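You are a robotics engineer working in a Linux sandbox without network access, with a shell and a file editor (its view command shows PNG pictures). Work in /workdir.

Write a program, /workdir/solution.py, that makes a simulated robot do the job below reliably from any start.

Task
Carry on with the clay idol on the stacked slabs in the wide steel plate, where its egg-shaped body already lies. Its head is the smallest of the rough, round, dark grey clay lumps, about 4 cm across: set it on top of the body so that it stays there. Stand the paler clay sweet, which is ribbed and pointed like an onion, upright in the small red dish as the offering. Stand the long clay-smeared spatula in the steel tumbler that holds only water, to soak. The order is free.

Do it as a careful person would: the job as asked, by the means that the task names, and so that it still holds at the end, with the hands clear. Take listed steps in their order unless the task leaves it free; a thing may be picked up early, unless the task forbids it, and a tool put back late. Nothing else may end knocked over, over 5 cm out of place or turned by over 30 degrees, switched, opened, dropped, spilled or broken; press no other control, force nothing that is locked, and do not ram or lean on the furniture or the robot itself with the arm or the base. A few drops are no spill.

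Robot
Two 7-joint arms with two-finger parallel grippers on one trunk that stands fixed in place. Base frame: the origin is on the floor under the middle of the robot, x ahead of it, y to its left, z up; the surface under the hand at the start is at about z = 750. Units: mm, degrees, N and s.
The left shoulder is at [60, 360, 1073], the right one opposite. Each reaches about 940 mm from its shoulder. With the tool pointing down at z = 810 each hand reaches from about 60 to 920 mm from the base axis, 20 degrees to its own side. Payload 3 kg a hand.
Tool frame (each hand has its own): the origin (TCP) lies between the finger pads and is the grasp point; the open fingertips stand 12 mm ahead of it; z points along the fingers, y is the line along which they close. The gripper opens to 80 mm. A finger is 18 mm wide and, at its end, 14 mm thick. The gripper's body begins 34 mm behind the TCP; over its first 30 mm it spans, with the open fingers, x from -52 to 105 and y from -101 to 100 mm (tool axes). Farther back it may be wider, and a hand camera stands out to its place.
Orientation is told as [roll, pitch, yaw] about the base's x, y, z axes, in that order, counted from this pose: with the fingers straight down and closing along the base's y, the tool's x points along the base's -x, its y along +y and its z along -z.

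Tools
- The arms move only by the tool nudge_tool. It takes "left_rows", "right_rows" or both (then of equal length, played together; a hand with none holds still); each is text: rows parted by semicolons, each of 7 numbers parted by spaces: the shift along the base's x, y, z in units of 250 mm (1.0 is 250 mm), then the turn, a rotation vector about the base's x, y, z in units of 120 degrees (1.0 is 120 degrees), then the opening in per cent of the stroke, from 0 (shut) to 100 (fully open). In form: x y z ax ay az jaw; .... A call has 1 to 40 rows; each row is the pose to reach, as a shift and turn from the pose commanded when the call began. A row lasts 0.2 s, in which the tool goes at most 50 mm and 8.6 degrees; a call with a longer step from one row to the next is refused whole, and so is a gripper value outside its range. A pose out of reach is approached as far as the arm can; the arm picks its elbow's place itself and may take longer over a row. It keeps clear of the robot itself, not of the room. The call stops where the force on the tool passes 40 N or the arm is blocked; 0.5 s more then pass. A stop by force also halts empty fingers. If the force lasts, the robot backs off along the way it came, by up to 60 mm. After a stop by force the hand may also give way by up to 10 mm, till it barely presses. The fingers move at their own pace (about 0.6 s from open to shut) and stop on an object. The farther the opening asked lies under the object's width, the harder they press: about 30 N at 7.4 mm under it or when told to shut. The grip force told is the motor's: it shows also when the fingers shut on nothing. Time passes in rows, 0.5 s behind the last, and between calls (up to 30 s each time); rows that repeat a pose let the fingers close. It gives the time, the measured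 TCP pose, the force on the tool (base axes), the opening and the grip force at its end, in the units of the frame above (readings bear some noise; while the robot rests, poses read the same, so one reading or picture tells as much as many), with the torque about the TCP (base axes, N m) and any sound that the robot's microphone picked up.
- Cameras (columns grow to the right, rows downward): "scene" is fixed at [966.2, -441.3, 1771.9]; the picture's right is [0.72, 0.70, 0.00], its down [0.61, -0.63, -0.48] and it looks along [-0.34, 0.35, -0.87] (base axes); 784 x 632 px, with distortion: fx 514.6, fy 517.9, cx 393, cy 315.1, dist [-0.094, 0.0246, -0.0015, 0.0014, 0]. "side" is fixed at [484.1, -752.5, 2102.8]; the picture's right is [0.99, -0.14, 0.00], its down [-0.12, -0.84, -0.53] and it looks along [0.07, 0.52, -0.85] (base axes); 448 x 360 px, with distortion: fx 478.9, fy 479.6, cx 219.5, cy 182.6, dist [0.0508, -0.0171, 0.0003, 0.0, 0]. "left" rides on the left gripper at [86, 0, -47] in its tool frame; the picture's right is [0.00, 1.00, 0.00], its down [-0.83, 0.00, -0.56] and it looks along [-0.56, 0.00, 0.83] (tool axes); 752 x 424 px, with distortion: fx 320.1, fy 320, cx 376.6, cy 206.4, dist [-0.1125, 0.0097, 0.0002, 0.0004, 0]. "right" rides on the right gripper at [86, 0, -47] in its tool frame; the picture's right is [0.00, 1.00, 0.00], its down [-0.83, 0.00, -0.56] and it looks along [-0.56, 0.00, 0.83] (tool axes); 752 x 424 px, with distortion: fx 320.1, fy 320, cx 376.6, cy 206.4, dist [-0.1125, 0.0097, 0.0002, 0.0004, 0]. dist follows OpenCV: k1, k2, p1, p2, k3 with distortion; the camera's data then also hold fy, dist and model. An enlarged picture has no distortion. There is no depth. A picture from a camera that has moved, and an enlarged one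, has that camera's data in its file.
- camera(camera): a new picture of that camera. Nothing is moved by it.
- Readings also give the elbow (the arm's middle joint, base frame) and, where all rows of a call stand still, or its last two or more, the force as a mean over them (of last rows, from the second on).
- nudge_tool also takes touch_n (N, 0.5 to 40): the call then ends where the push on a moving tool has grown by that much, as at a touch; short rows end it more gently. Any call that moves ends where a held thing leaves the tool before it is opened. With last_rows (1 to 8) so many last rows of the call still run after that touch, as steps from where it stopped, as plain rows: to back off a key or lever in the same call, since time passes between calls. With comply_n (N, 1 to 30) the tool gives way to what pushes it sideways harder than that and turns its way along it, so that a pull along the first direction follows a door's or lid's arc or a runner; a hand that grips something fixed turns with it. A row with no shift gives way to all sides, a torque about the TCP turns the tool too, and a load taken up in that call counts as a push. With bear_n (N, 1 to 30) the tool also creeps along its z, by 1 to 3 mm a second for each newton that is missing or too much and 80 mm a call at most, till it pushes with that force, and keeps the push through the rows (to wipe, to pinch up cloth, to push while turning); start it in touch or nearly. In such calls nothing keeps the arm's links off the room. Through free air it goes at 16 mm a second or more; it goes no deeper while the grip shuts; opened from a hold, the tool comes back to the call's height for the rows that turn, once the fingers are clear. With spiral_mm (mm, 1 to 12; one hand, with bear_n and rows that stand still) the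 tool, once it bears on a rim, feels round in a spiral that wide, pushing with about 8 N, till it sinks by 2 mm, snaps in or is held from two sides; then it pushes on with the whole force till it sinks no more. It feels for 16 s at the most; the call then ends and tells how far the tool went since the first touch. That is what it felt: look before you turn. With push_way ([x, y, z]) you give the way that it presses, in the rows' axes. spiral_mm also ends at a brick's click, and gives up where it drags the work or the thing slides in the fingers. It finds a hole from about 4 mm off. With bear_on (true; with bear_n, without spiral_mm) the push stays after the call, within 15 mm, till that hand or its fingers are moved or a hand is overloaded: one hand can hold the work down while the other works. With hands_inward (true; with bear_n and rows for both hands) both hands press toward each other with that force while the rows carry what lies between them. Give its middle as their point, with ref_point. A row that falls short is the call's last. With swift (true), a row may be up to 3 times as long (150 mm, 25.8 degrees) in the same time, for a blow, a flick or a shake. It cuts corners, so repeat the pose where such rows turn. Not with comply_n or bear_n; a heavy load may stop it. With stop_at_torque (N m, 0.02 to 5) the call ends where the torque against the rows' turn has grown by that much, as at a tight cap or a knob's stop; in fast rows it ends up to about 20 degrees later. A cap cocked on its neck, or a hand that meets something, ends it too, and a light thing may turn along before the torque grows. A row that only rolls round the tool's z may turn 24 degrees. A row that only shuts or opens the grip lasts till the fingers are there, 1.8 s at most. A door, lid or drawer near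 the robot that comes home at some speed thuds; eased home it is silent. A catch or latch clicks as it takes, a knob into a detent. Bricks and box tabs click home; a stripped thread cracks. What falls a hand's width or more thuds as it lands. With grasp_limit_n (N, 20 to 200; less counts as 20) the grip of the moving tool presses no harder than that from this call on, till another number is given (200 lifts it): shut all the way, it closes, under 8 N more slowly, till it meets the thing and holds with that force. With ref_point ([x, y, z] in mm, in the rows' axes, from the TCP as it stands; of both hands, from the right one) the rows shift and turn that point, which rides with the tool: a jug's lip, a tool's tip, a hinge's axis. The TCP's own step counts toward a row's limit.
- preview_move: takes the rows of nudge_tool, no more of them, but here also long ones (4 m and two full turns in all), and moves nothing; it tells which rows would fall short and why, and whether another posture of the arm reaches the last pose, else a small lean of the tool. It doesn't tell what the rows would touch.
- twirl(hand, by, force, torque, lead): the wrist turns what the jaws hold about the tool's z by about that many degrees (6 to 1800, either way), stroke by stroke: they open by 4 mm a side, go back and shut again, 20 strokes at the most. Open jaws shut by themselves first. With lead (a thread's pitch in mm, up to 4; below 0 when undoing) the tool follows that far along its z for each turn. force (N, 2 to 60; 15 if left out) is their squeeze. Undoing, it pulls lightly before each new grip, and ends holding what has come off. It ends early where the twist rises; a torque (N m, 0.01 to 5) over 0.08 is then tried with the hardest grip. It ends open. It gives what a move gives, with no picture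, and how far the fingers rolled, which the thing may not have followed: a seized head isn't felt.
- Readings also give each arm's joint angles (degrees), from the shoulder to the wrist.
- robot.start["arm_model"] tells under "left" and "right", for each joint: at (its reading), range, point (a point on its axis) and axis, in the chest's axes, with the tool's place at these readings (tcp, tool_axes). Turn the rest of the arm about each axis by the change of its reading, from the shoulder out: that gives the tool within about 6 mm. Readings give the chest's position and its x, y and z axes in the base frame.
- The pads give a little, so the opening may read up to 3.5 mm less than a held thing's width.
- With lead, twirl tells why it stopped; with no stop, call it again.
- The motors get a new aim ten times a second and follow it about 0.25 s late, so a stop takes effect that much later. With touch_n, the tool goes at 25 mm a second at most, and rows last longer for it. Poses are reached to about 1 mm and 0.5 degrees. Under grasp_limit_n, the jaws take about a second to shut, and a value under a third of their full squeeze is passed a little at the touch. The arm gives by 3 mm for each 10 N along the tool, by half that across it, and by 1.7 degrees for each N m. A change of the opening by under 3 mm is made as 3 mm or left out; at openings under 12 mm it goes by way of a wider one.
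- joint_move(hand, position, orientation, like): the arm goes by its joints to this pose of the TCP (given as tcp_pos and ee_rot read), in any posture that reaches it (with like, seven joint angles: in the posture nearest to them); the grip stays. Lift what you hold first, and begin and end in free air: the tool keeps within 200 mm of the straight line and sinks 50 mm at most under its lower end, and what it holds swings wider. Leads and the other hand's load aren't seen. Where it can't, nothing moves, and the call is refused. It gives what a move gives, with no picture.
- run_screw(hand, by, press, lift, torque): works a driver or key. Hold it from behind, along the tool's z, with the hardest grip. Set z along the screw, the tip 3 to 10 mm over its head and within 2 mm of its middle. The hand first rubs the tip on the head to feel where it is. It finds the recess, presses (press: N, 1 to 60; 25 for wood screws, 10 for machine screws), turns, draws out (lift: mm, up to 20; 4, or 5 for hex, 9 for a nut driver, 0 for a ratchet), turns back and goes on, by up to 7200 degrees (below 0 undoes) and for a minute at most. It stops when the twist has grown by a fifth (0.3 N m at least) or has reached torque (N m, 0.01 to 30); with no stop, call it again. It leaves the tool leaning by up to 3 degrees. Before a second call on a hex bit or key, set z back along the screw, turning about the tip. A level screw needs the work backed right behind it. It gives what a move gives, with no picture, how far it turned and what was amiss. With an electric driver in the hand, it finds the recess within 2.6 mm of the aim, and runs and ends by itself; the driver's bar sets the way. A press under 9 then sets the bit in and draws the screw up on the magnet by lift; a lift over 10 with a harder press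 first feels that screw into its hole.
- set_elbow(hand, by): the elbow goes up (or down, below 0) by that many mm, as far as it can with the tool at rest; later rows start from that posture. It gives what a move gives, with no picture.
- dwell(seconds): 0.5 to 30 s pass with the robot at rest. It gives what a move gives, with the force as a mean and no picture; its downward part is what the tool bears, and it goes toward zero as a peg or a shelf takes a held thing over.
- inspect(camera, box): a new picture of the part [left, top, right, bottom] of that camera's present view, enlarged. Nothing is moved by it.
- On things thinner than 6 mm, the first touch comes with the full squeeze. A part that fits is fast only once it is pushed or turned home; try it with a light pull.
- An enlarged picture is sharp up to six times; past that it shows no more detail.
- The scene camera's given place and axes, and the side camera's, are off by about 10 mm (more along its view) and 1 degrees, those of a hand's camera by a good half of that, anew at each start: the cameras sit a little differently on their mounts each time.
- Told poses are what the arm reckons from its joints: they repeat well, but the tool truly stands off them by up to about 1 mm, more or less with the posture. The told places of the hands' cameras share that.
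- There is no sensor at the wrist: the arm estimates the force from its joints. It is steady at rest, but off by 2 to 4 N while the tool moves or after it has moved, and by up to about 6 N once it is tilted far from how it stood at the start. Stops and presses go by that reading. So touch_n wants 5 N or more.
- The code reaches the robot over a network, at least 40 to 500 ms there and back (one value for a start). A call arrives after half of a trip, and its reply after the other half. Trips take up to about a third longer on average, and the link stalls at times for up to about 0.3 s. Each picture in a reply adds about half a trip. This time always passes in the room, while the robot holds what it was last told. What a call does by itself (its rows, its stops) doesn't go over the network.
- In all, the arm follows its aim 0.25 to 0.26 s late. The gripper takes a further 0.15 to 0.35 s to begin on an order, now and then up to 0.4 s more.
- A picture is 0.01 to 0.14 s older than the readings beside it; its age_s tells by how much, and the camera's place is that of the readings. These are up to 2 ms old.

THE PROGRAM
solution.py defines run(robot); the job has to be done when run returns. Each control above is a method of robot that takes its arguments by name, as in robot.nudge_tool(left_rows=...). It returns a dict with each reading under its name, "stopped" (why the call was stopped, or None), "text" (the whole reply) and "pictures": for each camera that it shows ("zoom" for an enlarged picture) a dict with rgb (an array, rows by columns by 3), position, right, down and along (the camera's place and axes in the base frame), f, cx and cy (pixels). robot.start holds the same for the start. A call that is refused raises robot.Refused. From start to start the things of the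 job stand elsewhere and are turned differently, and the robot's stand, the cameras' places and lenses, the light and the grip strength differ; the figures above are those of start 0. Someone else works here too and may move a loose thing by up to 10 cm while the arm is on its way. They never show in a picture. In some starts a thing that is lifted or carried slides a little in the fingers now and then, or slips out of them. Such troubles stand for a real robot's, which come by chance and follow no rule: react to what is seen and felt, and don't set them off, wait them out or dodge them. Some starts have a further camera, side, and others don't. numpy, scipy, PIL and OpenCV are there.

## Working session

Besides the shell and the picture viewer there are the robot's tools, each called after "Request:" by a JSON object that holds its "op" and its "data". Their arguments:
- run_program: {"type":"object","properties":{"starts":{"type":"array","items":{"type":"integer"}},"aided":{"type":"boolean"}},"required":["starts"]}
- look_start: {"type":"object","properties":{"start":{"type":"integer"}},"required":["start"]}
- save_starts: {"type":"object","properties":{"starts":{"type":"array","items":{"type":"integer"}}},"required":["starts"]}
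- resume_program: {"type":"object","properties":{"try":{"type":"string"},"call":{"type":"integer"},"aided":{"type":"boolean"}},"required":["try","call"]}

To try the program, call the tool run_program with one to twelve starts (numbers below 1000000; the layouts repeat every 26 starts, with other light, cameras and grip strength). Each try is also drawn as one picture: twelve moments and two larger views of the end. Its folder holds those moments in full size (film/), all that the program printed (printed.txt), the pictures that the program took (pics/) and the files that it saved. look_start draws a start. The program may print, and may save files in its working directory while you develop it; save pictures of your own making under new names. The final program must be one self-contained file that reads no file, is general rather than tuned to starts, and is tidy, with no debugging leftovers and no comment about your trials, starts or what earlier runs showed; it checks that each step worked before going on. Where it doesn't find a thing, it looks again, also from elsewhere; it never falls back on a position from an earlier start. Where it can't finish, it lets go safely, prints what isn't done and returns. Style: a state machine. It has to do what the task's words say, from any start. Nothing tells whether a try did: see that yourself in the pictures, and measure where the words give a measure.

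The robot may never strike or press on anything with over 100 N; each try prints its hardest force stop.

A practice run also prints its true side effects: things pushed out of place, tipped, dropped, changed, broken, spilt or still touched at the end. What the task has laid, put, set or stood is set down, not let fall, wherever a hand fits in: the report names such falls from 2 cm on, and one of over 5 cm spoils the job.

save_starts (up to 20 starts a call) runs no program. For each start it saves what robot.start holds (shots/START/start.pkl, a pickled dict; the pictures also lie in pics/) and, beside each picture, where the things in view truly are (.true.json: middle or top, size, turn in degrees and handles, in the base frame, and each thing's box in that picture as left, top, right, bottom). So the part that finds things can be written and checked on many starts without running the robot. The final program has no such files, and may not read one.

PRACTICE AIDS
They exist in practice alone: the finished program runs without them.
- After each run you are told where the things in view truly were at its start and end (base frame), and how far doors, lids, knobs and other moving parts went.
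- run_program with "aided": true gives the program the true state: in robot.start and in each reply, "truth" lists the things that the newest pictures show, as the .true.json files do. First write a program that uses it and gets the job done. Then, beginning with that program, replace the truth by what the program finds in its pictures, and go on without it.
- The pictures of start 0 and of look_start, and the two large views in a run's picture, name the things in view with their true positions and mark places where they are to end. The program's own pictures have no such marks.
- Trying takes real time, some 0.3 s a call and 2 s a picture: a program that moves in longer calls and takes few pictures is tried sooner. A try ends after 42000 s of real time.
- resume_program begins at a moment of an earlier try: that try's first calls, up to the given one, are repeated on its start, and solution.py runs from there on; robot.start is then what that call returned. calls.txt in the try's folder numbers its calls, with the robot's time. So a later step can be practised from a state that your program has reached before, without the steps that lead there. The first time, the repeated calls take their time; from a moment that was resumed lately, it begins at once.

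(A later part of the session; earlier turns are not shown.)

Request:
{"op": "run_program", "data": {"starts": [0,2,3,5,6,7,8,9], "aided": true}}

```text
start 0: the program ran to its end; ended at 236 s after 167 calls; force stops 0; side effects: none; picture: runs/011_start0/film.png
truly, at the start (base frame, mm): small stock lump middle [445.0, -70.0, 766.0]; clay ball middle [730.0, 6.0, 797.0]; dry clay modak middle [360.0, 118.0, 772.0], turned 121.0 degrees; red diya top [379.0, -317.0, 756.0], turned 121.0 degrees; clay spatula middle [410.0, 381.0, 765.0], turned 133.0 degrees; rinsing tumbler middle [468.0, -138.0, 799.0], turned -2.0 degrees; yellow flower bunch middle [809.0, 421.0, 1105.0], turned -90.0 degrees; small steel bowl middle [668.0, 298.0, 768.0], turned -90.0 degrees; string lights lead middle [428.0, 535.0, 1170.0]; tall vase middle [809.0, 438.0, 963.0], turned -90.0 degrees; newspaper sheet middle [675.0, -345.0, 750.0], its own corners [[532.0, -192.0, 750.0], [549.0, -512.0, 751.0], [818.0, -498.0, 750.0], [801.0, -178.0, 751.0]], 100% lying open; red lamp dish middle [379.0, -317.0, 762.0], turned 121.0 degrees; socket switch middle [350.0, 533.0, 1022.0], turned to 8.0 degrees (shut -8.0, open 8.0); small clay slab middle [730.0, 6.0, 774.0]; large clay slab middle [732.0, 24.0, 761.0]; wide steel plate middle [721.0, 26.0, 759.0], turned -90.0 degrees
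truly, at the end (base frame, mm): small stock lump middle [731.0, 7.0, 832.0]; clay ball middle [730.0, 6.0, 796.0]; dry clay modak middle [377.0, -316.0, 778.0], turned 93.0 degrees; red diya top [379.0, -317.0, 756.0], turned 121.0 degrees; clay spatula middle [483.0, -160.0, 846.0], turned 119.0 degrees; rinsing tumbler middle [468.0, -138.0, 799.0], turned -2.0 degrees; string lights lead middle [428.0, 535.0, 1170.0]; string lights plug middle [350.0, 535.0, 1110.0], turned 0.0 degrees; socket switch middle [350.0, 533.0, 1022.0], turned to 8.0 degrees (shut -8.0, open 8.0); yellow flower bunch middle [809.0, 421.0, 1105.0], turned -90.0 degrees
truly, parts that move: socket switch turns from -8 (shut) to 8 (open) degrees: 8 at the start, 8 to 8 on the way, 8 at the end; wheel head turns from 0 (shut) to 360 (open) degrees: 0 at the start, 0 to 0 on the way, 0 at the end

start 2: the program ran to its end; ended at 273 s after 139 calls; force stops 0; side effects: none; picture: runs/011_start2/film.png
truly, at the start (base frame, mm): small stock lump middle [445.0, -70.0, 766.0]; clay ball middle [730.0, 6.0, 797.0]; dry clay modak middle [406.0, 103.0, 772.0], turned -106.0 degrees; red diya top [400.0, -456.0, 756.0], turned 69.0 degrees; clay spatula middle [340.0, 412.0, 765.0], turned -128.0 degrees; rinsing tumbler middle [375.0, -152.0, 799.0], turned 34.0 degrees; newspaper sheet middle [675.0, -345.0, 750.0], its own corners [[532.0, -192.0, 750.0], [548.0, -512.0, 751.0], [818.0, -498.0, 750.0], [801.0, -178.0, 751.0]], 100% lying open; yellow flower bunch middle [809.0, 421.0, 1105.0], turned -90.0 degrees; small clay slab middle [730.0, 6.0, 774.0]; string lights plug middle [350.0, 535.0, 1110.0], turned 0.0 degrees; large clay slab middle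 [732.0, 24.0, 761.0]; wide steel plate middle [721.0, 25.0, 759.0], turned -90.0 degrees; small steel bowl middle [668.0, 298.0, 768.0], turned -90.0 degrees
truly, at the end (base frame, mm): small stock lump middle [445.0, -70.0, 766.0]; clay ball middle [730.0, 6.0, 797.0]; dry clay modak middle [401.0, -456.0, 778.0], turned 15.0 degrees; red diya top [400.0, -456.0, 756.0], turned 69.0 degrees; clay spatula middle [340.0, 412.0, 765.0], turned -128.0 degrees; rinsing tumbler middle [375.0, -152.0, 799.0], turned 34.0 degrees; red lamp dish middle [400.0, -456.0, 762.0], turned 69.0 degrees; newspaper sheet middle [675.0, -345.0, 750.0], its own corners [[532.0, -192.0, 750.0], [548.0, -512.0, 751.0], [818.0, -498.0, 750.0], [801.0, -178.0, 751.0]], 100% lying open; wheel head middle [680.0, -625.0, 815.0], turned to 0.0 degrees (shut 0.0, open 360.0); banding wheel middle [680.0, -625.0, 773.0], turned -90.0 degrees
truly, parts that move: wheel head turns from 0 (shut) to 360 (open) degrees: 0 at the start, 0 to 0 on the way, 0 at the end; socket switch turns from -8 (shut) to 8 (open) degrees: 8 at the start, 8 to 8 on the way, 8 at the end
setback in approach: the sweet is not where it was
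setback in verify: the sweet does not stand in the red dish
setback in survey: the left arm finds no free way
setback in survey: the left arm finds no free way
setback in survey: the left arm finds no free way
setback in survey: the left arm finds no free way
setback in survey: the left arm finds no free way
setback in survey: the left arm finds no free way
setback in survey: the left arm finds no free way
setback in survey: the left arm finds no free way
setback in survey: the left arm finds no free way
setback in survey: the left arm finds no free way
setback in survey: the left arm finds no free way
setback in survey: the left arm finds no free way
setback in survey: the left arm finds no free way
setback in survey: the left arm finds no free way
setback in survey: the left arm finds no free way
setback in survey: the left arm finds no free way
setback in survey: the left arm finds no free way
setback in survey: the left arm finds no free way
not done: the sweet does not stand in the red dish
not done: the head is not on the idol's body
not done: the spatula does not stand in the tumbler

start 3: the program ran to its end; ended at 702 s after 418 calls; force stops 0; side effects: none; picture: runs/011_start3/film.png
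truly, at the start (base frame, mm): small stock lump middle [445.0, 30.0, 766.0]; clay ball middle [730.0, 106.0, 797.0]; dry clay modak middle [491.0, 106.0, 772.0], turned -68.0 degrees; red diya top [406.0, -360.0, 756.0], turned 28.0 degrees; clay spatula middle [411.0, 398.0, 765.0], turned 147.0 degrees; rinsing tumbler middle [419.0, -204.0, 799.0], turned -22.0 degrees; newspaper sheet middle [675.0, -245.0, 750.0], its own corners [[532.0, -92.0, 750.0], [548.0, -412.0, 751.0], [818.0, -398.0, 750.0], [801.0, -78.0, 751.0]], 100% lying open; red lamp dish middle [406.0, -360.0, 762.0], turned 28.0 degrees; string lights lead middle [428.0, 635.0, 1170.0]; yellow flower bunch middle [809.0, 521.0, 1105.0], turned -90.0 degrees; small steel bowl middle [668.0, 398.0, 768.0], turned -90.0 degrees; small clay slab middle [730.0, 106.0, 774.0]; large clay slab middle [732.0, 124.0, 761.0]; wide steel plate middle [721.0, 125.0, 759.0], turned -90.0 degrees
truly, at the end (base frame, mm): small stock lump middle [738.0, 103.0, 832.0]; clay ball middle [730.0, 106.0, 796.0]; dry clay modak middle [412.0, 0.0, 772.0], turned 116.0 degrees; red diya top [406.0, -360.0, 756.0], turned 28.0 degrees; clay spatula middle [429.0, -230.0, 846.0], turned 109.0 degrees; rinsing tumbler middle [419.0, -205.0, 799.0], turned -22.0 degrees; string lights lead middle [428.0, 635.0, 1170.0]; socket switch middle [350.0, 633.0, 1022.0], turned to 8.0 degrees (shut -8.0, open 8.0); yellow flower bunch middle [809.0, 521.0, 1105.0], turned -90.0 degrees
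truly, parts that move: left table drawer slides from 0 (shut) to 320 (open) mm: 0 at the start, 0 to 0 on the way, 0 at the end; wheel head turns from 0 (shut) to 360 (open) degrees: 0 at the start, 0 to 0 on the way, 0 at the end; socket switch turns from -8 (shut) to 8 (open) degrees: 8 at the start, 8 to 8 on the way, 8 at the end
setback in deliver: the left arm finds no free way
setback in deliver: the left arm finds no free way
setback in deliver: the left arm finds no free way
setback in grasp: stopped in row 3 (left hand): the held thing left the tool; the commanded pose is now the me
setback in deliver: the left arm finds no free way
setback in deliver: the left arm finds no free way
setback in deliver: the left arm finds no free way
setback in deliver: the left arm finds no free way
setback in deliver: the left arm finds no free way
setback in deliver: the left arm finds no free way
setback in deliver: the left arm finds no free way
setback in find_target: stopped (left hand): the held thing left the tool; the commanded pose is now the measu
not done: the sweet does not stand in the red dish

start 5: the program ran to its end; ended at 260 s after 173 calls; force stops 0; side effects: none; picture: runs/011_start5/film.png
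truly, at the start (base frame, mm): small stock lump middle [445.0, -20.0, 766.0]; clay ball middle [730.0, 56.0, 797.0]; dry clay modak middle [360.0, 130.0, 772.0], turned -6.0 degrees; red diya top [470.0, -356.0, 756.0], turned -119.0 degrees; clay spatula middle [484.0, 283.0, 765.0], turned -90.0 degrees; rinsing tumbler middle [388.0, -95.0, 799.0], turned -110.0 degrees; yellow flower bunch middle [809.0, 471.0, 1105.0], turned -90.0 degrees; tall vase middle [809.0, 488.0, 963.0], turned -90.0 degrees; small steel bowl middle [668.0, 348.0, 768.0], turned -90.0 degrees; string lights lead middle [428.0, 585.0, 1170.0]; string lights plug middle [350.0, 585.0, 1110.0], turned 0.0 degrees; socket switch middle [350.0, 583.0, 1022.0], turned to 8.0 degrees (shut -8.0, open 8.0); newspaper sheet middle [675.0, -295.0, 750.0], its own corners [[532.0, -142.0, 750.0], [548.0, -462.0, 751.0], [818.0, -448.0, 750.0], [801.0, -128.0, 751.0]], 100% lying open; clay scrap middle [868.0, 309.0, 757.0]; red lamp dish middle [470.0, -356.0, 762.0], turned -119.0 degrees; large clay slab middle [732.0, 74.0, 761.0]
truly, at the end (base frame, mm): small stock lump middle [734.0, 58.0, 832.0]; clay ball middle [730.0, 56.0, 796.0]; dry clay modak middle [475.0, -359.0, 778.0], turned 115.0 degrees; red diya top [470.0, -356.0, 756.0], turned -119.0 degrees; clay spatula middle [369.0, -114.0, 845.0], turned 46.0 degrees; rinsing tumbler middle [388.0, -95.0, 799.0], turned -110.0 degrees; string lights lead middle [428.0, 585.0, 1170.0]; string lights plug middle [350.0, 585.0, 1110.0], turned 0.0 degrees; socket switch middle [350.0, 583.0, 1022.0], turned to 8.0 degrees (shut -8.0, open 8.0); yellow flower bunch middle [809.0, 471.0, 1105.0], turned -90.0 degrees
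truly, parts that move: socket switch turns from -8 (shut) to 8 (open) degrees: 8 at the start, 8 to 8 on the way, 8 at the end; wheel head turns from 0 (shut) to 360 (open) degrees: 0 at the start, 0 to 0 on the way, 0 at the end

start 6: the program ran to its end; ended at 694 s after 451 calls; force stops 0; side effects: none; picture: runs/011_start6/film.png
truly, at the start (base frame, mm): small stock lump middle [445.0, -70.0, 766.0]; clay ball middle [730.0, 6.0, 797.0]; dry clay modak middle [279.0, -15.0, 772.0], turned 34.0 degrees; red diya top [494.0, -397.0, 756.0], turned -90.0 degrees; clay spatula middle [447.0, 397.0, 765.0], turned 146.0 degrees; rinsing tumbler middle [299.0, -345.0, 799.0], turned 26.0 degrees; yellow flower bunch middle [809.0, 421.0, 1105.0], turned -90.0 degrees; small steel bowl middle [668.0, 298.0, 768.0], turned -90.0 degrees; tall vase middle [809.0, 438.0, 963.0], turned -90.0 degrees; small clay slab middle [730.0, 6.0, 774.0]; large clay slab middle [732.0, 24.0, 761.0]; wide steel plate middle [721.0, 25.0, 759.0], turned -90.0 degrees; red lamp dish middle [494.0, -397.0, 762.0], turned -90.0 degrees; string lights lead middle [428.0, 535.0, 1170.0]; clay scrap middle [868.0, 259.0, 757.0]; string lights plug middle [350.0, 535.0, 1110.0], turned 0.0 degrees
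truly, at the end (base frame, mm): small stock lump middle [734.0, 7.0, 833.0]; clay ball middle [730.0, 6.0, 796.0]; dry clay modak middle [502.0, -400.0, 778.0], turned -22.0 degrees; red diya top [496.0, -399.0, 756.0], turned -88.0 degrees; clay spatula middle [305.0, -371.0, 845.0], turned 104.0 degrees; rinsing tumbler middle [299.0, -345.0, 799.0], turned 26.0 degrees; string lights lead middle [428.0, 535.0, 1170.0]; string lights plug middle [350.0, 535.0, 1110.0], turned 0.0 degrees; socket switch middle [350.0, 533.0, 1022.0], turned to 8.0 degrees (shut -8.0, open 8.0); yellow flower bunch middle [809.0, 421.0, 1105.0], turned -90.0 degrees
truly, parts that move: left table drawer slides from 0 (shut) to 320 (open) mm: 0 at the start, 0 to 0 on the way, 0 at the end; socket switch turns from -8 (shut) to 8 (open) degrees: 8 at the start, 8 to 8 on the way, 8 at the end; wheel head turns from 0 (shut) to 360 (open) degrees: 0 at the start, 0 to 0 on the way, 0 at the end; right table drawer slides from 0 (shut) to 320 (open) mm: 0 at the start, 0 to 0 on the way, 0 at the end; press lid turns from 0 (shut) to 105 (open) degrees: -0 at the start, -0 to -0 on the way, -0 at the end
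setback in verify: the sweet does not stand in the red dish
setback in grasp: the fingers did not get the sweet
setback in grasp: the fingers did not get the sweet
setback in grasp: the fingers did not get the sweet
setback in grasp: the fingers did not get the sweet
setback in grasp: the fingers did not get the sweet
setback in grasp: the fingers did not get the sweet
not done: the sweet does not stand in the red dish

start 7: the program ran to its end; ended at 224 s after 129 calls; force stops 0; side effects: stock lump is still touched; picture: runs/011_start7/film.png
truly, at the start (base frame, mm): small stock lump middle [445.0, -70.0, 766.0]; clay ball middle [730.0, 6.0, 797.0]; dry clay modak middle [364.0, 281.0, 772.0], turned 30.0 degrees; red diya top [481.0, -225.0, 756.0], turned 51.0 degrees; clay spatula middle [467.0, 386.0, 765.0], turned 72.0 degrees; rinsing tumbler middle [295.0, -66.0, 799.0], turned -35.0 degrees; string lights lead middle [428.0, 535.0, 1170.0]; string lights plug middle [350.0, 535.0, 1110.0], turned 0.0 degrees; red lamp dish middle [481.0, -225.0, 762.0], turned 51.0 degrees; newspaper sheet middle [675.0, -345.0, 750.0], its own corners [[532.0, -192.0, 750.0], [548.0, -512.0, 751.0], [818.0, -498.0, 750.0], [801.0, -178.0, 751.0]], 100% lying open; yellow flower bunch middle [809.0, 421.0, 1105.0], turned -90.0 degrees; small steel bowl middle [668.0, 298.0, 768.0], turned -90.0 degrees; small clay slab middle [730.0, 6.0, 774.0]; tall vase middle [809.0, 438.0, 963.0], turned -90.0 degrees; large clay slab middle [732.0, 24.0, 761.0]; wide steel plate middle [721.0, 25.0, 759.0], turned -90.0 degrees
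truly, at the end (base frame, mm): small stock lump middle [434.0, -471.0, 1107.0]; clay ball middle [730.0, 6.0, 797.0]; dry clay modak middle [480.0, -225.0, 778.0], turned -30.0 degrees; red diya top [481.0, -225.0, 756.0], turned 51.0 degrees; clay spatula middle [467.0, 386.0, 765.0], turned 72.0 degrees; rinsing tumbler middle [295.0, -66.0, 799.0], turned -35.0 degrees; string lights lead middle [428.0, 535.0, 1170.0]; string lights plug middle [350.0, 535.0, 1110.0], turned 0.0 degrees; socket switch middle [350.0, 533.0, 1022.0], turned to 8.0 degrees (shut -8.0, open 8.0); yellow flower bunch middle [809.0, 421.0, 1105.0], turned -90.0 degrees; wheel head middle [680.0, -625.0, 815.0], turned to 0.0 degrees (shut 0.0, open 360.0); red lamp dish middle [481.0, -225.0, 762.0], turned 51.0 degrees; newspaper sheet middle [675.0, -345.0, 750.0], its own corners [[532.0, -192.0, 750.0], [548.0, -512.0, 751.0], [818.0, -498.0, 750.0], [801.0, -178.0, 751.0]], 100% lying open
truly, parts that move: wheel head turns from 0 (shut) to 360 (open) degrees: 0 at the start, 0 to 0 on the way, 0 at the end; socket switch turns from -8 (shut) to 8 (open) degrees: 8 at the start, 8 to 8 on the way, 8 at the end
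setback in deliver: the head did not meet the body
setback in deliver: the right arm finds no free way
setback in deliver: the right arm finds no free way
setback in lay_down: the right arm finds no free way
setback in lay_down: the right arm finds no free way
setback in lay_down: the right arm finds no free way
setback in lay_down: the right arm finds no free way
setback in lay_down: the right arm finds no free way
setback in lay_down: the right arm finds no free way
setback in lay_down: the right arm finds no free way
setback in lay_down: the right arm finds no free way
setback in lay_down: the right arm finds no free way
setback in lay_down: the right arm finds no free way
setback in lay_down: the right arm finds no free way
setback in lay_down: the right arm finds no free way
setback in lay_down: the right arm finds no free way
setback in lay_down: the right arm finds no free way
setback in lay_down: the right arm finds no free way
setback in lay_down: the right arm finds no free way
setback in lay_down: the right arm finds no free way
not done: the head is not on the idol's body
not done: the spatula does not stand in the tumbler

start 8: the program ran to its end; ended at 873 s after 473 calls; force stops 0; side effects: none; picture: runs/011_start8/film.png
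truly, at the start (base frame, mm): small stock lump middle [395.0, -20.0, 766.0]; clay ball middle [680.0, 56.0, 797.0]; dry clay modak middle [392.0, 38.0, 772.0], turned -172.0 degrees; red diya top [428.0, -433.0, 756.0], turned 30.0 degrees; clay spatula middle [448.0, 488.0, 765.0], turned -110.0 degrees; rinsing tumbler middle [383.0, -99.0, 799.0], turned -81.0 degrees; yellow flower bunch middle [759.0, 471.0, 1105.0], turned -90.0 degrees; small steel bowl middle [618.0, 348.0, 768.0], turned -90.0 degrees; tall vase middle [759.0, 488.0, 963.0], turned -90.0 degrees; string lights lead middle [378.0, 585.0, 1170.0]; string lights plug middle [300.0, 585.0, 1110.0], turned 0.0 degrees; newspaper sheet middle [625.0, -295.0, 750.0], its own corners [[482.0, -142.0, 750.0], [499.0, -462.0, 751.0], [768.0, -448.0, 750.0], [751.0, -128.0, 751.0]], 100% lying open; small clay slab middle [680.0, 56.0, 774.0]; large clay slab middle [682.0, 74.0, 761.0]; wide steel plate middle [671.0, 76.0, 759.0], turned -90.0 degrees; clay scrap middle [818.0, 309.0, 757.0]
truly, at the end (base frame, mm): small stock lump middle [680.0, 60.0, 832.0]; clay ball middle [680.0, 56.0, 796.0]; dry clay modak middle [427.0, -435.0, 778.0], turned -158.0 degrees; red diya top [428.0, -433.0, 756.0], turned 30.0 degrees; clay spatula middle [357.0, -108.0, 846.0], turned 20.0 degrees; rinsing tumbler middle [383.0, -99.0, 799.0], turned -82.0 degrees; string lights lead middle [378.0, 585.0, 1170.0]; string lights plug middle [300.0, 585.0, 1110.0], turned 0.0 degrees; yellow flower bunch middle [759.0, 471.0, 1105.0], turned -90.0 degrees; socket switch middle [300.0, 583.0, 1022.0], turned to 8.0 degrees (shut -8.0, open 8.0)
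truly, parts that move: wheel head turns from 0 (shut) to 360 (open) degrees: 0 at the start, 0 to 0 on the way, 0 at the end; socket switch turns from -8 (shut) to 8 (open) degrees: 8 at the start, 8 to 8 on the way, 8 at the end; press lid turns from 0 (shut) to 105 (open) degrees: -0 at the start, -0 to -0 on the way, -0 at the end; left table drawer slides from 0 (shut) to 320 (open) mm: 0 at the start, 0 to 0 on the way, 0 at the end
setback in verify: the sweet does not stand in the red dish
setback in grasp: the fingers did not get the sweet
setback in grasp: stopped in row 3 (right hand): the held thing left the tool; the commanded pose is now the m
setback in grasp: stopped in row 3 (right hand): the held thing left the tool; the commanded pose is now the m
setback in grasp: stopped in row 3 (right hand): the held thing left the tool; the commanded pose is now the m
setback in grasp: stopped in row 3 (right hand): the held thing left the tool; the commanded pose is now the m
setback in grasp: stopped in row 3 (right hand): the held thing left the tool; the commanded pose is now the m
setback in deliver: stopped in row 11 (left hand): the force on the tool changed by as much as was asked; the 
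setback in deliver: stopped in row 11 (left hand): the force on the tool changed by as much as was asked; the 
setback in deliver: stopped in row 11 (left hand): the force on the tool changed by as much as was asked; the 
not done: the sweet does not stand in the red dish

start 9: the program ran to its end; ended at 173 s after 74 calls; force stops 0; side effects: none; picture: runs/011_start9/film.png
truly, at the start (base frame, mm): small stock lump middle [395.0, -20.0, 766.0]; clay ball middle [680.0, 56.0, 797.0]; dry clay modak middle [344.0, 276.0, 772.0], turned 13.0 degrees; red diya top [331.0, -155.0, 756.0], turned 35.0 degrees; clay spatula middle [397.0, 477.0, 765.0], turned 97.0 degrees; rinsing tumbler middle [304.0, -22.0, 799.0], turned -53.0 degrees; yellow flower bunch middle [759.0, 471.0, 1105.0], turned -90.0 degrees; string lights lead middle [378.0, 585.0, 1170.0]; string lights plug middle [300.0, 585.0, 1110.0], turned 0.0 degrees; tall vase middle [759.0, 488.0, 963.0], turned -90.0 degrees; socket switch middle [300.0, 583.0, 1022.0], turned to 8.0 degrees (shut -8.0, open 8.0); small steel bowl middle [618.0, 348.0, 768.0], turned -90.0 degrees
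truly, at the end (base frame, mm): small stock lump middle [395.0, -20.0, 766.0]; clay ball middle [680.0, 56.0, 797.0]; dry clay modak middle [329.0, -159.0, 778.0], turned -83.0 degrees; red diya top [331.0, -155.0, 756.0], turned 35.0 degrees; clay spatula middle [397.0, 477.0, 765.0], turned 97.0 degrees; rinsing tumbler middle [304.0, -22.0, 799.0], turned -53.0 degrees; red lamp dish middle [331.0, -155.0, 762.0], turned 35.0 degrees; newspaper sheet middle [625.0, -295.0, 750.0], its own corners [[482.0, -142.0, 750.0], [498.0, -462.0, 751.0], [768.0, -448.0, 750.0], [751.0, -128.0, 751.0]], 100% lying open; small clay slab middle [680.0, 56.0, 774.0]; wide steel plate middle [671.0, 75.0, 759.0], turned -90.0 degrees
truly, parts that move: socket switch turns from -8 (shut) to 8 (open) degrees: 8 at the start, 8 to 8 on the way, 8 at the end; wheel head turns from 0 (shut) to 360 (open) degrees: 0 at the start, 0 to 0 on the way, 0 at the end
setback in verify: the sweet does not stand in the red dish
setback in survey: the left arm cannot get out of the way
setback in survey: the left arm cannot get out of the way
setback in survey: the left arm cannot get out of the way
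setback in survey: the left arm cannot get out of the way
setback in survey: the left arm cannot get out of the way
setback in survey: the left arm cannot get out of the way
setback in survey: the left arm cannot get out of the way
setback in survey: the left arm cannot get out of the way
setback in survey: the left arm cannot get out of the way
setback in survey: the left arm cannot get out of the way
setback in survey: the left arm cannot get out of the way
setback in survey: the left arm cannot get out of the way
setback in survey: the left arm cannot get out of the way
setback in survey: the left arm cannot get out of the way
setback in survey: the left arm cannot get out of the way
setback in survey: the left arm cannot get out of the way
setback in survey: the left arm cannot get out of the way
setback in survey: the left arm cannot get out of the way
setback in survey: the left arm cannot get out of the way
not done: the sweet does not stand in the red dish
not done: the head is not on the idol's body
not done: the spatula does not stand in the tumbler
```

```bash
cd /workdir; grep -h "find_mount\|find_vase\|find_plate" runs/011_start*/log.txt | cut -c1-100 | paste - - - - | tr -s ' ' | cut -c1-230; for s in 2 6 8 9; do echo == $s; grep -B7 -m1 "setback in verify" runs/011_start$s/log.txt | cut -c1-150; done; grep -H "SLID\|SOUND" runs/011_start*/log.txt | cut -c1-120 | head -30
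```

```text
 find_mount (np.float64(0.45), array([ 4.4, 0.1, -11.6, 0.1]))	 find_mount (np.float64(0.41), array([-2.3, 3.5, 8.5, 0.2]))	 find_vase [26. 44.]	 find_plate (1.72, array([-5., 2.]))
 find_mount (np.float64(0.44), array([ 8.8, 2.8, -8.3, 0.3]))	 find_mount (np.float64(0.39), array([ 2.6, -5.9, -0.5, -0.4]))	 find_vase [24. 27.]	 find_plate (1.85, array([ 0., -2.]))
 find_mount (np.float64(0.45), array([ 1.6, -1. , -8.1, 0.4]))	 find_mount (np.float64(0.4), array([-2.6, 2.1, 2.7, 0.4]))	 find_vase [28. 36.]	 find_plate (1.86, array([-5., -2.]))
 find_mount (np.float64(0.46), array([10.5, 1.6, -0.2, -0.1]))	 find_mount (np.float64(0.36), array([-10.5, 0.4, 12.2, 0.6]))	 find_vase [30. 37.]	 find_plate (1.89, array([-2., 0.]))
 find_mount (np.float64(0.47), array([-0.5, -2.4, 6.7, -0.3]))	 find_mount (np.float64(0.42), array([ 0.5, -5. , -3.8, -0.3]))	 find_vase [-24. -12.]	 find_plate (1.81, array([-5., 0.]))
 find_mount (np.float64(0.44), array([ 2.8, 2.8, -6.3, -0.3]))	 find_mount (np.float64(0.43), array([-1.9, -1.1, 6.6, 0.3]))	 find_vase [29. 31.]	 find_plate (1.81, array([-2., 0.]))
 find_mount (np.float64(0.43), array([ 0.6, -5.3, -2.5, 0.4]))	 find_mount (np.float64(0.37), array([-4.8, 4. , -0.1, -0.4]))	 find_vase [37. 22.]	 find_plate (1.57, array([-2., 4.]))
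 find_mount (np.float64(0.44), array([ 5.8, 2.1, -8.1, 0.3]))	 find_mount (np.float64(0.42), array([ 7.8, -0.2, -9.8, 0.1]))	 find_vase [-16. -1.]	 find_plate (1.82, array([-5., -2.]))
== 2
   NOTE sweet [ 401. -457.  756.] err (array([ 0.1, -1.2]), 0, 0)
141.4 nudge left [386.2, -431.3, 821.7] [0.2, 38.1, 120.2] F [1.2, 0.3, -0.7] w 56.6 0.2   
STATE verify ('sweet', 'left', False) cpu 26
143.1 nudge left [386.4, -432.2, 874.8] [0.2, 38.0, 120.1] F [0.4, -0.2, -0.1] w 56.6 0.0   
149.3 joint right [456.8, -489.6, 1020.8] [0.1, 20.1, -29.9] F [0.6, -0.1, -1.8] w 80.1 0.0   [ -7  -7 -12 132   2  75  10]
   pic 28 right right look_down_on
    scan (['sweet'], [(0.22, 549, -327), (0.21, 555, -441), (0.2, 550, -353)])
setback in verify: the sweet does not stand in the red dish
== 6
95.8 joint right [537.2, -399.9, 912.7] [1.4, 13.3, 5.2] F [-1.1, -0.1, -1.1] w 56.2 0.1   [  1   9  -6 131   0  54 -10]
97.7 joint right [553.8, -399.5, 892.1] [0.2, 19.8, 0.0] F [0.0, 1.3, -0.3] w 56.2 0.0   [  1  17  -6 123   0  61  -5]
   pic 21 right right look_down_on
    scan (['sweet'], [(0.68, 485, -401), (0.36, 556, -248), (0.35, 575, -476)])
   pic 22 right zoom examine
    ribs (0.016, array([-17., -14.,   0.]))
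   NOTE sweet [ 492. -399.  762.] err (array([-0.9, -1.1]), 35, 35)
setback in verify: the sweet does not stand in the red dish
== 8
103.1 nudge left [415.9, -414.9, 824.2] [0.0, 30.2, 119.9] F [-1.6, -0.4, -0.3] w 55.5 0.2   
STATE verify ('sweet', 'left', False) cpu 15
104.7 nudge left [416.3, -415.2, 874.9] [-0.1, 30.1, 119.8] F [-1.2, -0.2, -0.9] w 55.5 0.1   
112.6 joint right [502.1, -449.8, 1100.6] [0.7, 5.9, -24.9] F [1.1, 1.6, 0.0] w 80.0 0.0   [ -4 -15  -7 129   0  71  14]
113.8 joint right [495.7, -474.9, 1036.2] [0.3, 8.1, -29.7] F [-0.3, 0.2, 0.5] w 80.0 0.0   [ -6 -10  -9 134   1  64  14]
   pic 21 right right look_down_on
    scan (['sweet'], [(0.23, 574, -562), (0.22, 507, -371), (0.21, 576, -439)])
setback in verify: the sweet does not stand in the red dish
== 9
76.0 nudge left [329.0, -158.1, 827.6] [-0.2, 10.1, -119.9] F [1.5, -1.0, -0.6] w 56.3 0.2   
STATE verify ('sweet', 'left', False) cpu 12
77.5 nudge left [328.5, -158.3, 873.8] [-0.1, 10.0, -120.0] F [0.6, -1.2, -0.6] w 56.3 0.1   
85.7 joint right [490.3, -148.8, 1196.7] [-2.6, 7.0, 19.4] F [1.2, -1.5, 0.0] w 80.1 0.0   [ 20 -10   6 110  -1  87   7]
88.1 joint right [415.2, -9.8, 988.8] [0.3, 32.0, 60.0] F [1.4, -0.5, -0.4] w 80.1 0.0   [ 44  16   4 108  -7  88 -10]
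   pic 17 right right look_down_on
    scan (['sweet'], [(0.55, 397, -21), (0.28, 259, -40), (0.27, 304, -22)])
setback in verify: the sweet does not stand in the red dish
runs/011_start0/log.txt:      INHAND sweet [-1.8 -1.2  9.5] SLID
runs/011_start0/log.txt:      INHAND head [ 2.   0.6 -0.2] SLID
runs/011_start0/log.txt:      INHAND head [ 4.8 -0.6 -4.3] SLID
runs/011_start0/log.txt:      INHAND head [ 2.5 -0.5 -1.8] SLID
runs/011_start0/log.txt:      INHAND spatula [36.2  1.7 40.1] SLID
runs/011_start2/log.txt:      INHAND sweet [-4.4 -0.3 11.4] SLID
runs/011_start3/log.txt:      INHAND sweet [-4.5  1.5 40.4] SLID
runs/011_start3/log.txt:      INHAND sweet [-4.3  1.1  0.9] SLID
runs/011_start3/log.txt:      INHAND sweet [-4.3  0.7  1.3] SLID
runs/011_start3/log.txt:      INHAND sweet [-96.3 -56.8 244.1] SLID
runs/011_start3/log.txt:   SOUND 5, -0.1, 1073.2] chest axes: [[1.0, 0.0, 0.0005], [0.0, 1.0, 0.0001], [-0.0005, -0.0001
runs/011_start3/log.txt:      INHAND head [-3.1 -0.5 -0.4] SLID
runs/011_start3/log.txt:      INHAND head [-3.2 -0.8 -3.6] SLID
runs/011_start3/log.txt:      INHAND head [-7.4 -1.6 -1.5] SLID
runs/011_start3/log.txt:      INHAND sweet [ 22.5  -2.4 -11. ] SLID
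runs/011_start3/log.txt:      INHAND sweet [-15.   -0.2   7.3] SLID
runs/011_start3/log.txt:      INHAND spatula [33.  -0.6 23.4] SLID
runs/011_start3/log.txt:      INHAND spatula [30.5 -0.1 20. ] SLID
runs/011_start3/log.txt:      INHAND spatula [38.1  4.2 38.8] SLID
runs/011_start5/log.txt:      INHAND sweet [ 0.8 -2.4 10.8] SLID
runs/011_start5/log.txt:      INHAND head [-1.1  1.5 -0.1] SLID
runs/011_start5/log.txt:      INHAND spatula [35.5 -1.1 42.2] SLID
runs/011_start6/log.txt:      INHAND sweet [ 8.3 -5.2  7.1] SLID
runs/011_start6/log.txt:      INHAND head [-2.4  1.1 -0.9] SLID
runs/011_start6/log.txt:      INHAND spatula [34.1 -2.7 42.7] SLID
runs/011_start7/log.txt:      INHAND sweet [-3.2 -0.4 10.1] SLID
runs/011_start7/log.txt:      INHAND head [-3.  -1.3 -8.1] SLID
runs/011_start8/log.txt:      INHAND sweet [-5.4  0.  10.9] SLID
runs/011_start8/log.txt:      INHAND sweet [-3.9  0.1 44.7] SLID
runs/011_start8/log.txt:      INHAND sweet [-2.6  0.3 44.1] SLID
```

```bash
cd /workdir; echo == 6; awk '/STATE approach/{c++} c==1' runs/011_start6/log.txt | grep -v "scan\|pic " | cut -c1-170 | head -42; echo == 3;  awk '/STATE approach/{c++} c==1' runs/011_start3/log.txt | grep -v "scan\|pic " | cut -c1-170 | head -24; echo == 7; grep -B22 -A8 -m1 "did not meet" runs/011_start7/log.txt | grep -v "scan\|pic " | cut -c1-190
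```

```text
== 6
STATE approach ('sweet', 'right', False) cpu 14
56.0 joint left [467.6, 323.7, 1238.3] [-0.3, -4.8, -0.1] F [-1.2, -0.5, 1.2] w 79.9 0.0   [  4 -30   1 125   0  80   5]
57.2 nudge right [571.0, -600.2, 1112.4] [-0.2, 14.9, -0.1] F [-1.2, -0.9, -1.5] w 56.0 0.0   
59.9 joint right [278.1, -15.3, 880.0] [0.0, -0.1, 74.8] F [1.4, -0.2, -0.8] w 56.0 0.1   [ 46  -2  12 155   1  27 -18]
   NOTE sweet [280. -19. 750.] err (array([ 0.6, -3.7]), 0, 0)
63.8 nudge right [278.9, -18.5, 811.3] [0.1, 0.0, 74.7] F [0.8, -0.1, 0.6] w 56.0 0.0 {'touch_n': 8.0}  
   NOTE sweet [279. -19. 750.] err (array([-0.2, -4.1]), 0, 0)
66.6 nudge right [278.6, -19.3, 770.9] [0.1, -0.1, 74.7] F [-0.4, 0.1, 0.9] w 56.0 0.1 {'touch_n': 8.0}  
STATE grasp ('sweet', 'right', False) cpu 14
68.5 nudge right [278.6, -19.3, 771.0] [0.1, -0.1, 75.1] F [0.7, -0.8, 1.4] w 37.3 26.5 {'grasp_limit_n': 25}  
69.7 nudge right [278.5, -19.3, 783.0] [0.1, -0.1, 75.1] F [-0.3, 0.1, -2.0] w 37.3 26.0   
      INHAND sweet [-4.5 -0.3 -1. ] 
70.9 nudge right [278.5, -19.8, 813.1] [0.1, 0.0, 75.1] F [1.0, 0.7, -1.5] w 37.3 25.9   
72.5 nudge right [278.5, -19.8, 880.4] [0.1, 0.0, 75.2] F [-0.8, 1.2, -2.3] w 37.3 26.2   
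STATE deliver ('sweet', 'right', False) cpu 14
75.5 joint right [434.9, -174.2, 914.5] [0.1, 0.0, 45.1] F [-0.2, -0.2, -0.8] w 37.3 26.5   [ 17  -6  10 152   2  34 -20]
77.1 joint right [491.0, -396.7, 887.7] [-0.2, 0.1, 15.1] F [-0.3, 1.0, 0.0] w 37.3 25.8   [  1   0  -6 150   0  30 -20]
   NOTE dish [ 491. -399.  750.] err (array([-2.8, -1.9]), 0, None)
80.2 nudge right [491.0, -398.5, 833.8] [0.0, 0.1, 15.0] F [-0.9, 0.7, 0.6] w 37.3 26.4 {'touch_n': 8.0}  
   NOTE dish [ 490. -399.  750.] err (array([-4.1, -2.1]), 0, None)
82.7 nudge right [489.8, -398.7, 799.0] [0.0, 0.1, 15.0] F [-0.2, 0.5, -0.1] w 37.3 25.6 {'touch_n': 8.0}  
84.7 nudge right [489.7, -398.8, 787.1] [0.0, 0.1, 15.0] F [0.1, -0.1, 0.7] w 37.3 26.0 {'touch_n': 5}  
86.2 nudge right [489.7, -398.8, 787.1] [0.0, 0.1, 15.0] F [0.2, 0.0, 1.1] w 43.2 0.2   
      INHAND sweet [ 8.3 -5.2  7.1] SLID
87.4 nudge right [489.7, -398.8, 787.1] [0.0, 0.1, 15.0] F [0.1, -0.1, 1.1] w 56.2 0.1   
   NOTE sweet [ 490. -399.  756.] err (array([6.9, 6.9]), 0, 35)
89.0 nudge right [489.4, -398.7, 826.6] [0.0, 0.1, 15.0] F [-0.5, 0.3, -2.1] w 56.2 0.2   
STATE verify ('sweet', 'right', False) cpu 15
91.2 nudge right [490.6, -399.2, 873.8] [0.0, 0.1, 15.0] F [-1.6, -0.2, -0.7] w 56.2 0.0   
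95.8 joint right [537.2, -399.9, 912.7] [1.4, 13.3, 5.2] F [-1.1, -0.1, -1.1] w 56.2 0.1   [  1   9  -6 131   0  54 -10]
97.7 joint right [553.8, -399.5, 892.1] [0.2, 19.8, 0.0] F [0.0, 1.3, -0.3] w 56.2 0.0   [  1  17  -6 123   0  61  -5]
    ribs (0.016, array([-17., -14.,   0.]))
   NOTE sweet [ 492. -399.  762.] err (array([-0.9, -1.1]), 35, 35)
setback in verify: the sweet does not stand in the red dish
STATE recover ('sweet', 'right', False) cpu 17
99.8 nudge right [554.0, -399.1, 891.4] [0.2, 19.8, 0.0] F [0.1, 0.3, -0.8] w 56.2 0.2   
100.8 nudge right [564.3, -398.9, 919.8] [0.2, 19.8, 0.0] F [0.7, -0.4, -1.0] w 56.2 0.1   
STATE calibrate  cpu 17
STATE survey  cpu 17
105.8 joint right [428.5, -200.8, 1100.5] [0.2, 24.9, -0.1] F [0.1, 0.6, 0.4] w 56.2 0.1   [ 18 -12   1 125   8  90  18]
108.1 joint left [463.9, 211.7, 1219.6] [-1.7, 5.1, -0.4] F [1.1, -1.6, 1.9] w 79.9 0.0   [ 11 -21   6 118   5  87  16]
110.0 joint left [427.9, 200.3, 1100.8] [0.1, 25.2, 0.2] F [1.7, -1.1, 1.5] w 79.9 0.0   [ 18 -12   1 125   8  91  18]
== 3
STATE approach ('sweet', 'left', False) cpu 12
37.8 nudge left [552.8, 103.8, 891.5] [0.1, 19.8, 0.2] F [0.4, -0.1, 1.9] w 56.0 0.1   
39.3 joint left [521.3, 101.7, 906.7] [3.1, 9.5, 7.7] F [1.0, -0.9, 1.6] w 56.0 0.0   [ 18  15  11 124   0  51  36]
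40.7 joint left [489.4, 105.6, 879.8] [-0.3, 0.0, 15.2] F [-1.5, -0.7, 2.1] w 56.0 0.1   [ 31  10   0 138   1  32  45]
   NOTE sweet [489. 105. 750.] err (array([-2.4, -1. ]), 0, 0)
44.7 nudge left [488.7, 104.9, 811.4] [-0.2, 0.1, 15.1] F [-0.7, -0.8, 1.9] w 56.0 0.1 {'touch_n': 8.0}  
   NOTE sweet [488. 105. 750.] err (array([-3.1, -1.1]), 0, 0)
47.6 nudge left [488.1, 104.6, 771.0] [-0.2, 0.1, 15.1] F [-0.7, -0.8, 1.3] w 56.0 0.0 {'touch_n': 8.0}  
STATE grasp ('sweet', 'left', False) cpu 12
49.8 nudge left [487.8, 104.7, 771.3] [-0.2, 0.1, 15.1] F [-1.7, -0.7, 1.7] w 37.1 20.7 {'grasp_limit_n': 25}  
51.1 nudge left [487.4, 105.0, 783.4] [-0.2, 0.1, 15.1] F [0.3, -1.6, 1.1] w 37.1 21.0   
      INHAND sweet [-3.7  0.  -0.6] 
52.4 nudge left [487.4, 105.1, 813.2] [-0.2, 0.1, 15.1] F [-0.5, -0.1, 1.6] w 37.1 21.5   
54.2 nudge left [488.2, 105.1, 880.6] [-0.2, 0.1, 15.1] F [-0.2, -1.1, 1.3] w 37.1 21.0   
STATE deliver ('sweet', 'left', False) cpu 12
setback in deliver: the left arm finds no free way
STATE recover ('sweet', 'left', False) cpu 12
STATE find_target ('sweet', 'left', False) cpu 12
56.9 joint right [427.8, -200.7, 1101.3] [0.0, 25.0, -0.1] F [2.3, 0.2, 1.5] w 79.9 0.0   [ 18 -12   1 125   8  91  18]
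59.6 joint left [428.7, 200.3, 1101.2] [0.0, 25.2, 0.0] F [0.4, -1.5, 0.8] w 37.1 21.5   [ 28 -12  -8 125   7  91  19]
62.5 joint right [428.2, -468.9, 1101.4] [-0.1, 24.9, 0.1] F [1.8, 0.2, 0.1] w 79.9 0.1   [ -8 -14  -5 127  -7  91 -11]
65.0 joint left [464.8, 358.7, 1107.0] [-0.2, 20.0, -0.1] F [-0.1, -0.5, 0.3] w 37.1 20.4   [ 19 -14 -18 126  -3  88   4]
68.3 joint left [518.2, 39.8, 1121.9] [0.0, 8.1, 0.1] F [-0.4, -0.7, 1.9] w 36.5 21.8   [ 33   4   1 104   4  78  32]
   NOTE dish [ 403. -358.  750.] err (array([-3.5,  1.7]), 0, None)
== 7
   NOTE head [443. -71. 750.] err (array([-2. , -1.1]), 0, None)
144.1 nudge right [443.1, -71.0, 769.0] [0.1, 0.1, 45.0] F [0.4, -0.8, -1.7] w 55.9 0.0 {'touch_n': 8.0}  
STATE grasp ('head', 'right', False) cpu 26
145.3 nudge right [443.0, -70.9, 769.0] [0.1, 0.1, 45.0] F [0.1, -0.7, -2.0] w 45.0 4.6 {'grasp_limit_n': 20}  
146.4 nudge right [443.0, -71.0, 769.0] [0.1, 0.1, 45.0] F [0.2, -0.7, -1.9] w 45.0 4.2   
147.6 nudge right [442.9, -71.1, 780.9] [0.1, 0.1, 45.0] F [0.4, -0.4, -1.7] w 45.0 4.1   
      INHAND head [-1.6 -1.4  2.9] 
148.9 nudge right [443.0, -71.3, 811.2] [0.1, 0.1, 44.9] F [0.3, -0.5, -1.4] w 45.0 4.4   
150.5 nudge right [443.3, -71.6, 879.4] [0.1, 0.1, 44.9] F [-0.1, -2.3, -1.1] w 45.0 4.5   
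STATE deliver ('head', 'right', False) cpu 26
153.0 joint right [609.5, -10.5, 902.0] [0.6, 0.4, 14.5] F [1.2, 0.8, -1.5] w 45.0 4.6   [ 32  29   1 104   0  48  18]
154.9 joint right [731.0, 7.6, 910.0] [-0.1, -0.1, -14.9] F [-0.4, 0.5, 1.8] w 45.0 4.5   [30 50 -2 66  2 64 43]
157.5 nudge right [731.1, 7.1, 864.9] [-0.1, -0.1, -14.9] F [0.1, -0.2, -0.5] w 45.0 4.2 {'touch_n': 8.0}  
    find_again (0.71, array([-0.1, -0.2,  0. ]), 'err', array([0.7, 1.2]))
160.2 nudge right [730.9, 6.9, 842.3] [-0.1, -0.1, -14.9] F [-0.2, -0.2, -1.2] w 45.0 4.3 {'touch_n': 8.0}  
163.0 nudge right [730.4, 7.0, 823.9] [-0.1, -0.1, -14.9] F [-1.2, -0.5, 1.6] w 44.2 1.4 {'touch_n': 5}  
      INHAND head [-3.  -1.3 -8.1] SLID
setback in deliver: the head did not meet the body
STATE recover ('head', 'right', False) cpu 27
164.4 nudge right [730.6, 6.8, 877.9] [-0.1, -0.1, -14.9] F [-0.7, -1.4, -0.2] w 44.2 1.6   
STATE find_target ('head', 'right', False) cpu 27
167.2 joint right [427.6, -200.5, 1101.1] [0.1, 25.0, -0.1] F [2.4, -0.1, -0.8] w 44.2 1.5   [ 26 -12  -6 125   7  90  19]
169.6 joint left [463.3, 211.8, 1219.3] [-1.7, 4.8, -0.4] F [-1.1, 0.9, 0.3] w 55.9 0.1   [ 12 -21   6 118   5  87  16]
171.4 joint left [428.1, 200.0, 1101.2] [0.0, 25.0, 0.1] F [-1.6, 0.3, 2.2] w 55.9 0.0   [ 19 -12   0 125   8  91  18]
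```

```bash
cd /workdir; grep -B30 -A3 -m1 "setback in deliver" runs/011_start8/log.txt | grep -v "scan\|pic " | cut -c1-190; grep -h "NOTE tumbler" runs/011_start8/log.txt | tail -8;  echo == 2; awk '/STATE approach/{c++} c==1' runs/011_start2/log.txt | grep -v "scan\|pic " | cut -c1-170 | head -14
```

```text
596.5 nudge left [732.9, 76.0, 938.7] [-0.2, 28.0, 59.8] F [-0.8, -0.7, 0.1] w 35.5 0.0   
599.1 joint left [662.1, 292.9, 944.3] [1.4, 0.4, 68.5] F [-0.1, -0.8, -0.2] w 35.5 0.0   [  4  19   3 112  -1  50  76]
601.5 joint left [450.4, 507.1, 891.4] [0.0, -9.8, 70.5] F [0.0, 0.0, -1.1] w 35.5 0.0   [ -9  -4 -12 156 -22  22  69]
   NOTE spatula [481. 584. 750.] err [-0.3  0.1  0.8]
606.6 nudge left [453.0, 500.9, 806.6] [0.1, -9.8, 70.5] F [-0.7, 0.3, 0.7] w 35.5 0.1 {'touch_n': 8.0}  
   NOTE spatula [482. 584. 750.] err [ 0.7 -0.   0.8]
609.8 nudge left [453.1, 501.3, 766.9] [0.1, -9.7, 70.5] F [-0.9, -0.6, -0.6] w 35.5 0.1 {'touch_n': 8.0}  
STATE grasp ('spatula', 'left', False) cpu 104
611.4 nudge left [453.1, 501.2, 766.9] [0.0, -10.1, 70.8] F [-1.6, 0.0, 0.1] w 10.2 45.1 {'grasp_limit_n': 45}  
612.9 nudge left [453.2, 501.6, 778.7] [0.0, -10.1, 70.9] F [-0.5, 0.2, -1.0] w 10.2 45.0   
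      INHAND spatula [14.6  0.5 -0.9] 
614.3 nudge left [451.1, 496.4, 808.0] [0.0, -10.0, 70.8] F [-2.2, 0.0, -0.7] w 10.2 44.8   
616.1 nudge left [452.1, 496.2, 875.9] [0.0, -10.0, 70.8] F [-0.4, 0.1, -0.3] w 10.2 45.0   
STATE deliver ('spatula', 'left', False) cpu 104
622.2 joint left [541.0, 426.9, 905.7] [0.0, -10.1, 70.8] F [-1.8, 0.1, 0.0] w 10.2 45.4   [ -3   4  -4 143 -18  30  79]
624.9 joint left [618.2, 265.0, 932.2] [-5.5, 1.5, 0.3] F [-1.6, -0.9, 1.1] w 10.2 44.9   [ -8  14  16 122   2  44   7]
628.4 joint left [634.3, 61.2, 1024.1] [-21.4, -26.6, -69.9] F [-2.3, -1.4, 0.4] w 10.2 45.5   [-14  25  39 102  21  60 -64]
631.0 joint left [347.6, -190.7, 1020.2] [1.8, -85.5, -151.6] F [1.5, -1.5, 0.3] w 10.2 44.6   [ -14   74   77  104   16   63 -106]
632.2 joint left [348.4, -120.6, 989.3] [1.1, -85.4, -150.9] F [1.2, -0.7, 1.4] w 10.2 45.0   [ -24   73   76  114   15   64 -109]
634.3 joint right [246.6, -178.7, 1144.8] [0.1, -0.2, 30.1] F [0.0, -0.1, -1.3] w 56.5 0.0   [ 33 -58   8 154   7  84   6]
   NOTE tumbler [ 379. -104.  750.] err (array([-3.7, -4.6]), 0, 0)
635.9 nudge left [346.9, -122.2, 989.3] [1.1, -85.5, -151.1] F [1.9, -0.6, 1.3] w 10.2 45.0 {'touch_n': 8.0}  
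638.9 nudge left [347.2, -122.3, 950.5] [2.7, -84.8, -152.7] F [2.0, -2.4, 2.6] w 10.2 45.5 {'touch_n': 8.0} STOP stopped in row 11 (left hand): the force on the tool changed by as much as w
setback in deliver: stopped in row 11 (left hand): the force on the tool changed by as much as was asked; the commanded pose now lies on the row's line, as far along as the tool got
STATE recover ('spatula', 'left', False) cpu 108
640.1 nudge left [346.7, -122.1, 974.0] [0.8, -85.5, -150.7] F [1.2, -0.7, 1.2] w 10.2 44.9   
STATE find_target ('spatula', 'left', False) cpu 108
   NOTE tumbler [ 381. -102.  750.] err (array([-2.3, -3. ]), 0, 0)
   NOTE tumbler [ 379. -104.  750.] err (array([-3.7, -4.6]), 0, 0)
   NOTE tumbler [387. -88. 750.] err (array([ 3.5, 10.6]), 0, 0)
   NOTE tumbler [ 378. -101.  750.] err (array([-4.5, -1.5]), 0, 0)
   NOTE tumbler [381. -97. 750.] err (array([-1.6,  1.9]), 0, 0)
   NOTE tumbler [ 378. -101.  750.] err (array([-4.9, -1.6]), 0, 0)
   NOTE tumbler [ 380. -102.  750.] err (array([-2.6, -3.4]), 0, 0)
   NOTE tumbler [ 385. -105.  750.] err (array([ 1.5, -6.1]), 0, 0)
== 2
STATE approach ('sweet', 'left', False) cpu 14
51.2 joint right [467.0, -324.6, 1237.9] [0.5, -5.2, 0.1] F [0.5, 0.8, -1.0] w 80.1 0.0   [  5 -30   0 125   0  80   5]
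52.7 nudge left [472.3, 99.7, 891.7] [-0.1, 19.9, 0.1] F [1.0, -1.2, -1.1] w 56.0 0.0   
55.0 joint left [447.4, 102.3, 892.9] [0.2, 37.9, 0.1] F [1.3, -1.6, 0.3] w 56.0 0.0   [  9  22  19 118  11  76  23]
   NOTE sweet [405. 102. 750.] err (array([-0.7, -1. ]), 0, 0)
      T dry clay modak [406. 103. 772.] -> [372. 149. 772.] -101.0 0
60.2 nudge left [434.1, 102.4, 806.0] [0.2, 37.9, 0.1] F [-0.5, -0.1, -1.0] w 56.0 0.0 {'touch_n': 8.0}  
setback in approach: the sweet is not where it was
STATE recover ('sweet', 'left', False) cpu 15
61.9 nudge left [434.2, 102.4, 806.2] [0.2, 37.9, 0.1] F [-0.5, -0.2, -1.0] w 56.0 0.1   
63.4 nudge left [452.4, 102.3, 829.5] [0.2, 37.9, 0.1] F [-0.4, 0.7, -1.3] w 56.0 0.0   
65.0 nudge left [452.3, 101.9, 875.0] [0.2, 37.8, 0.1] F [-0.4, -1.1, -1.3] w 56.0 0.1   
STATE calibrate  cpu 15
STATE survey  cpu 15
```

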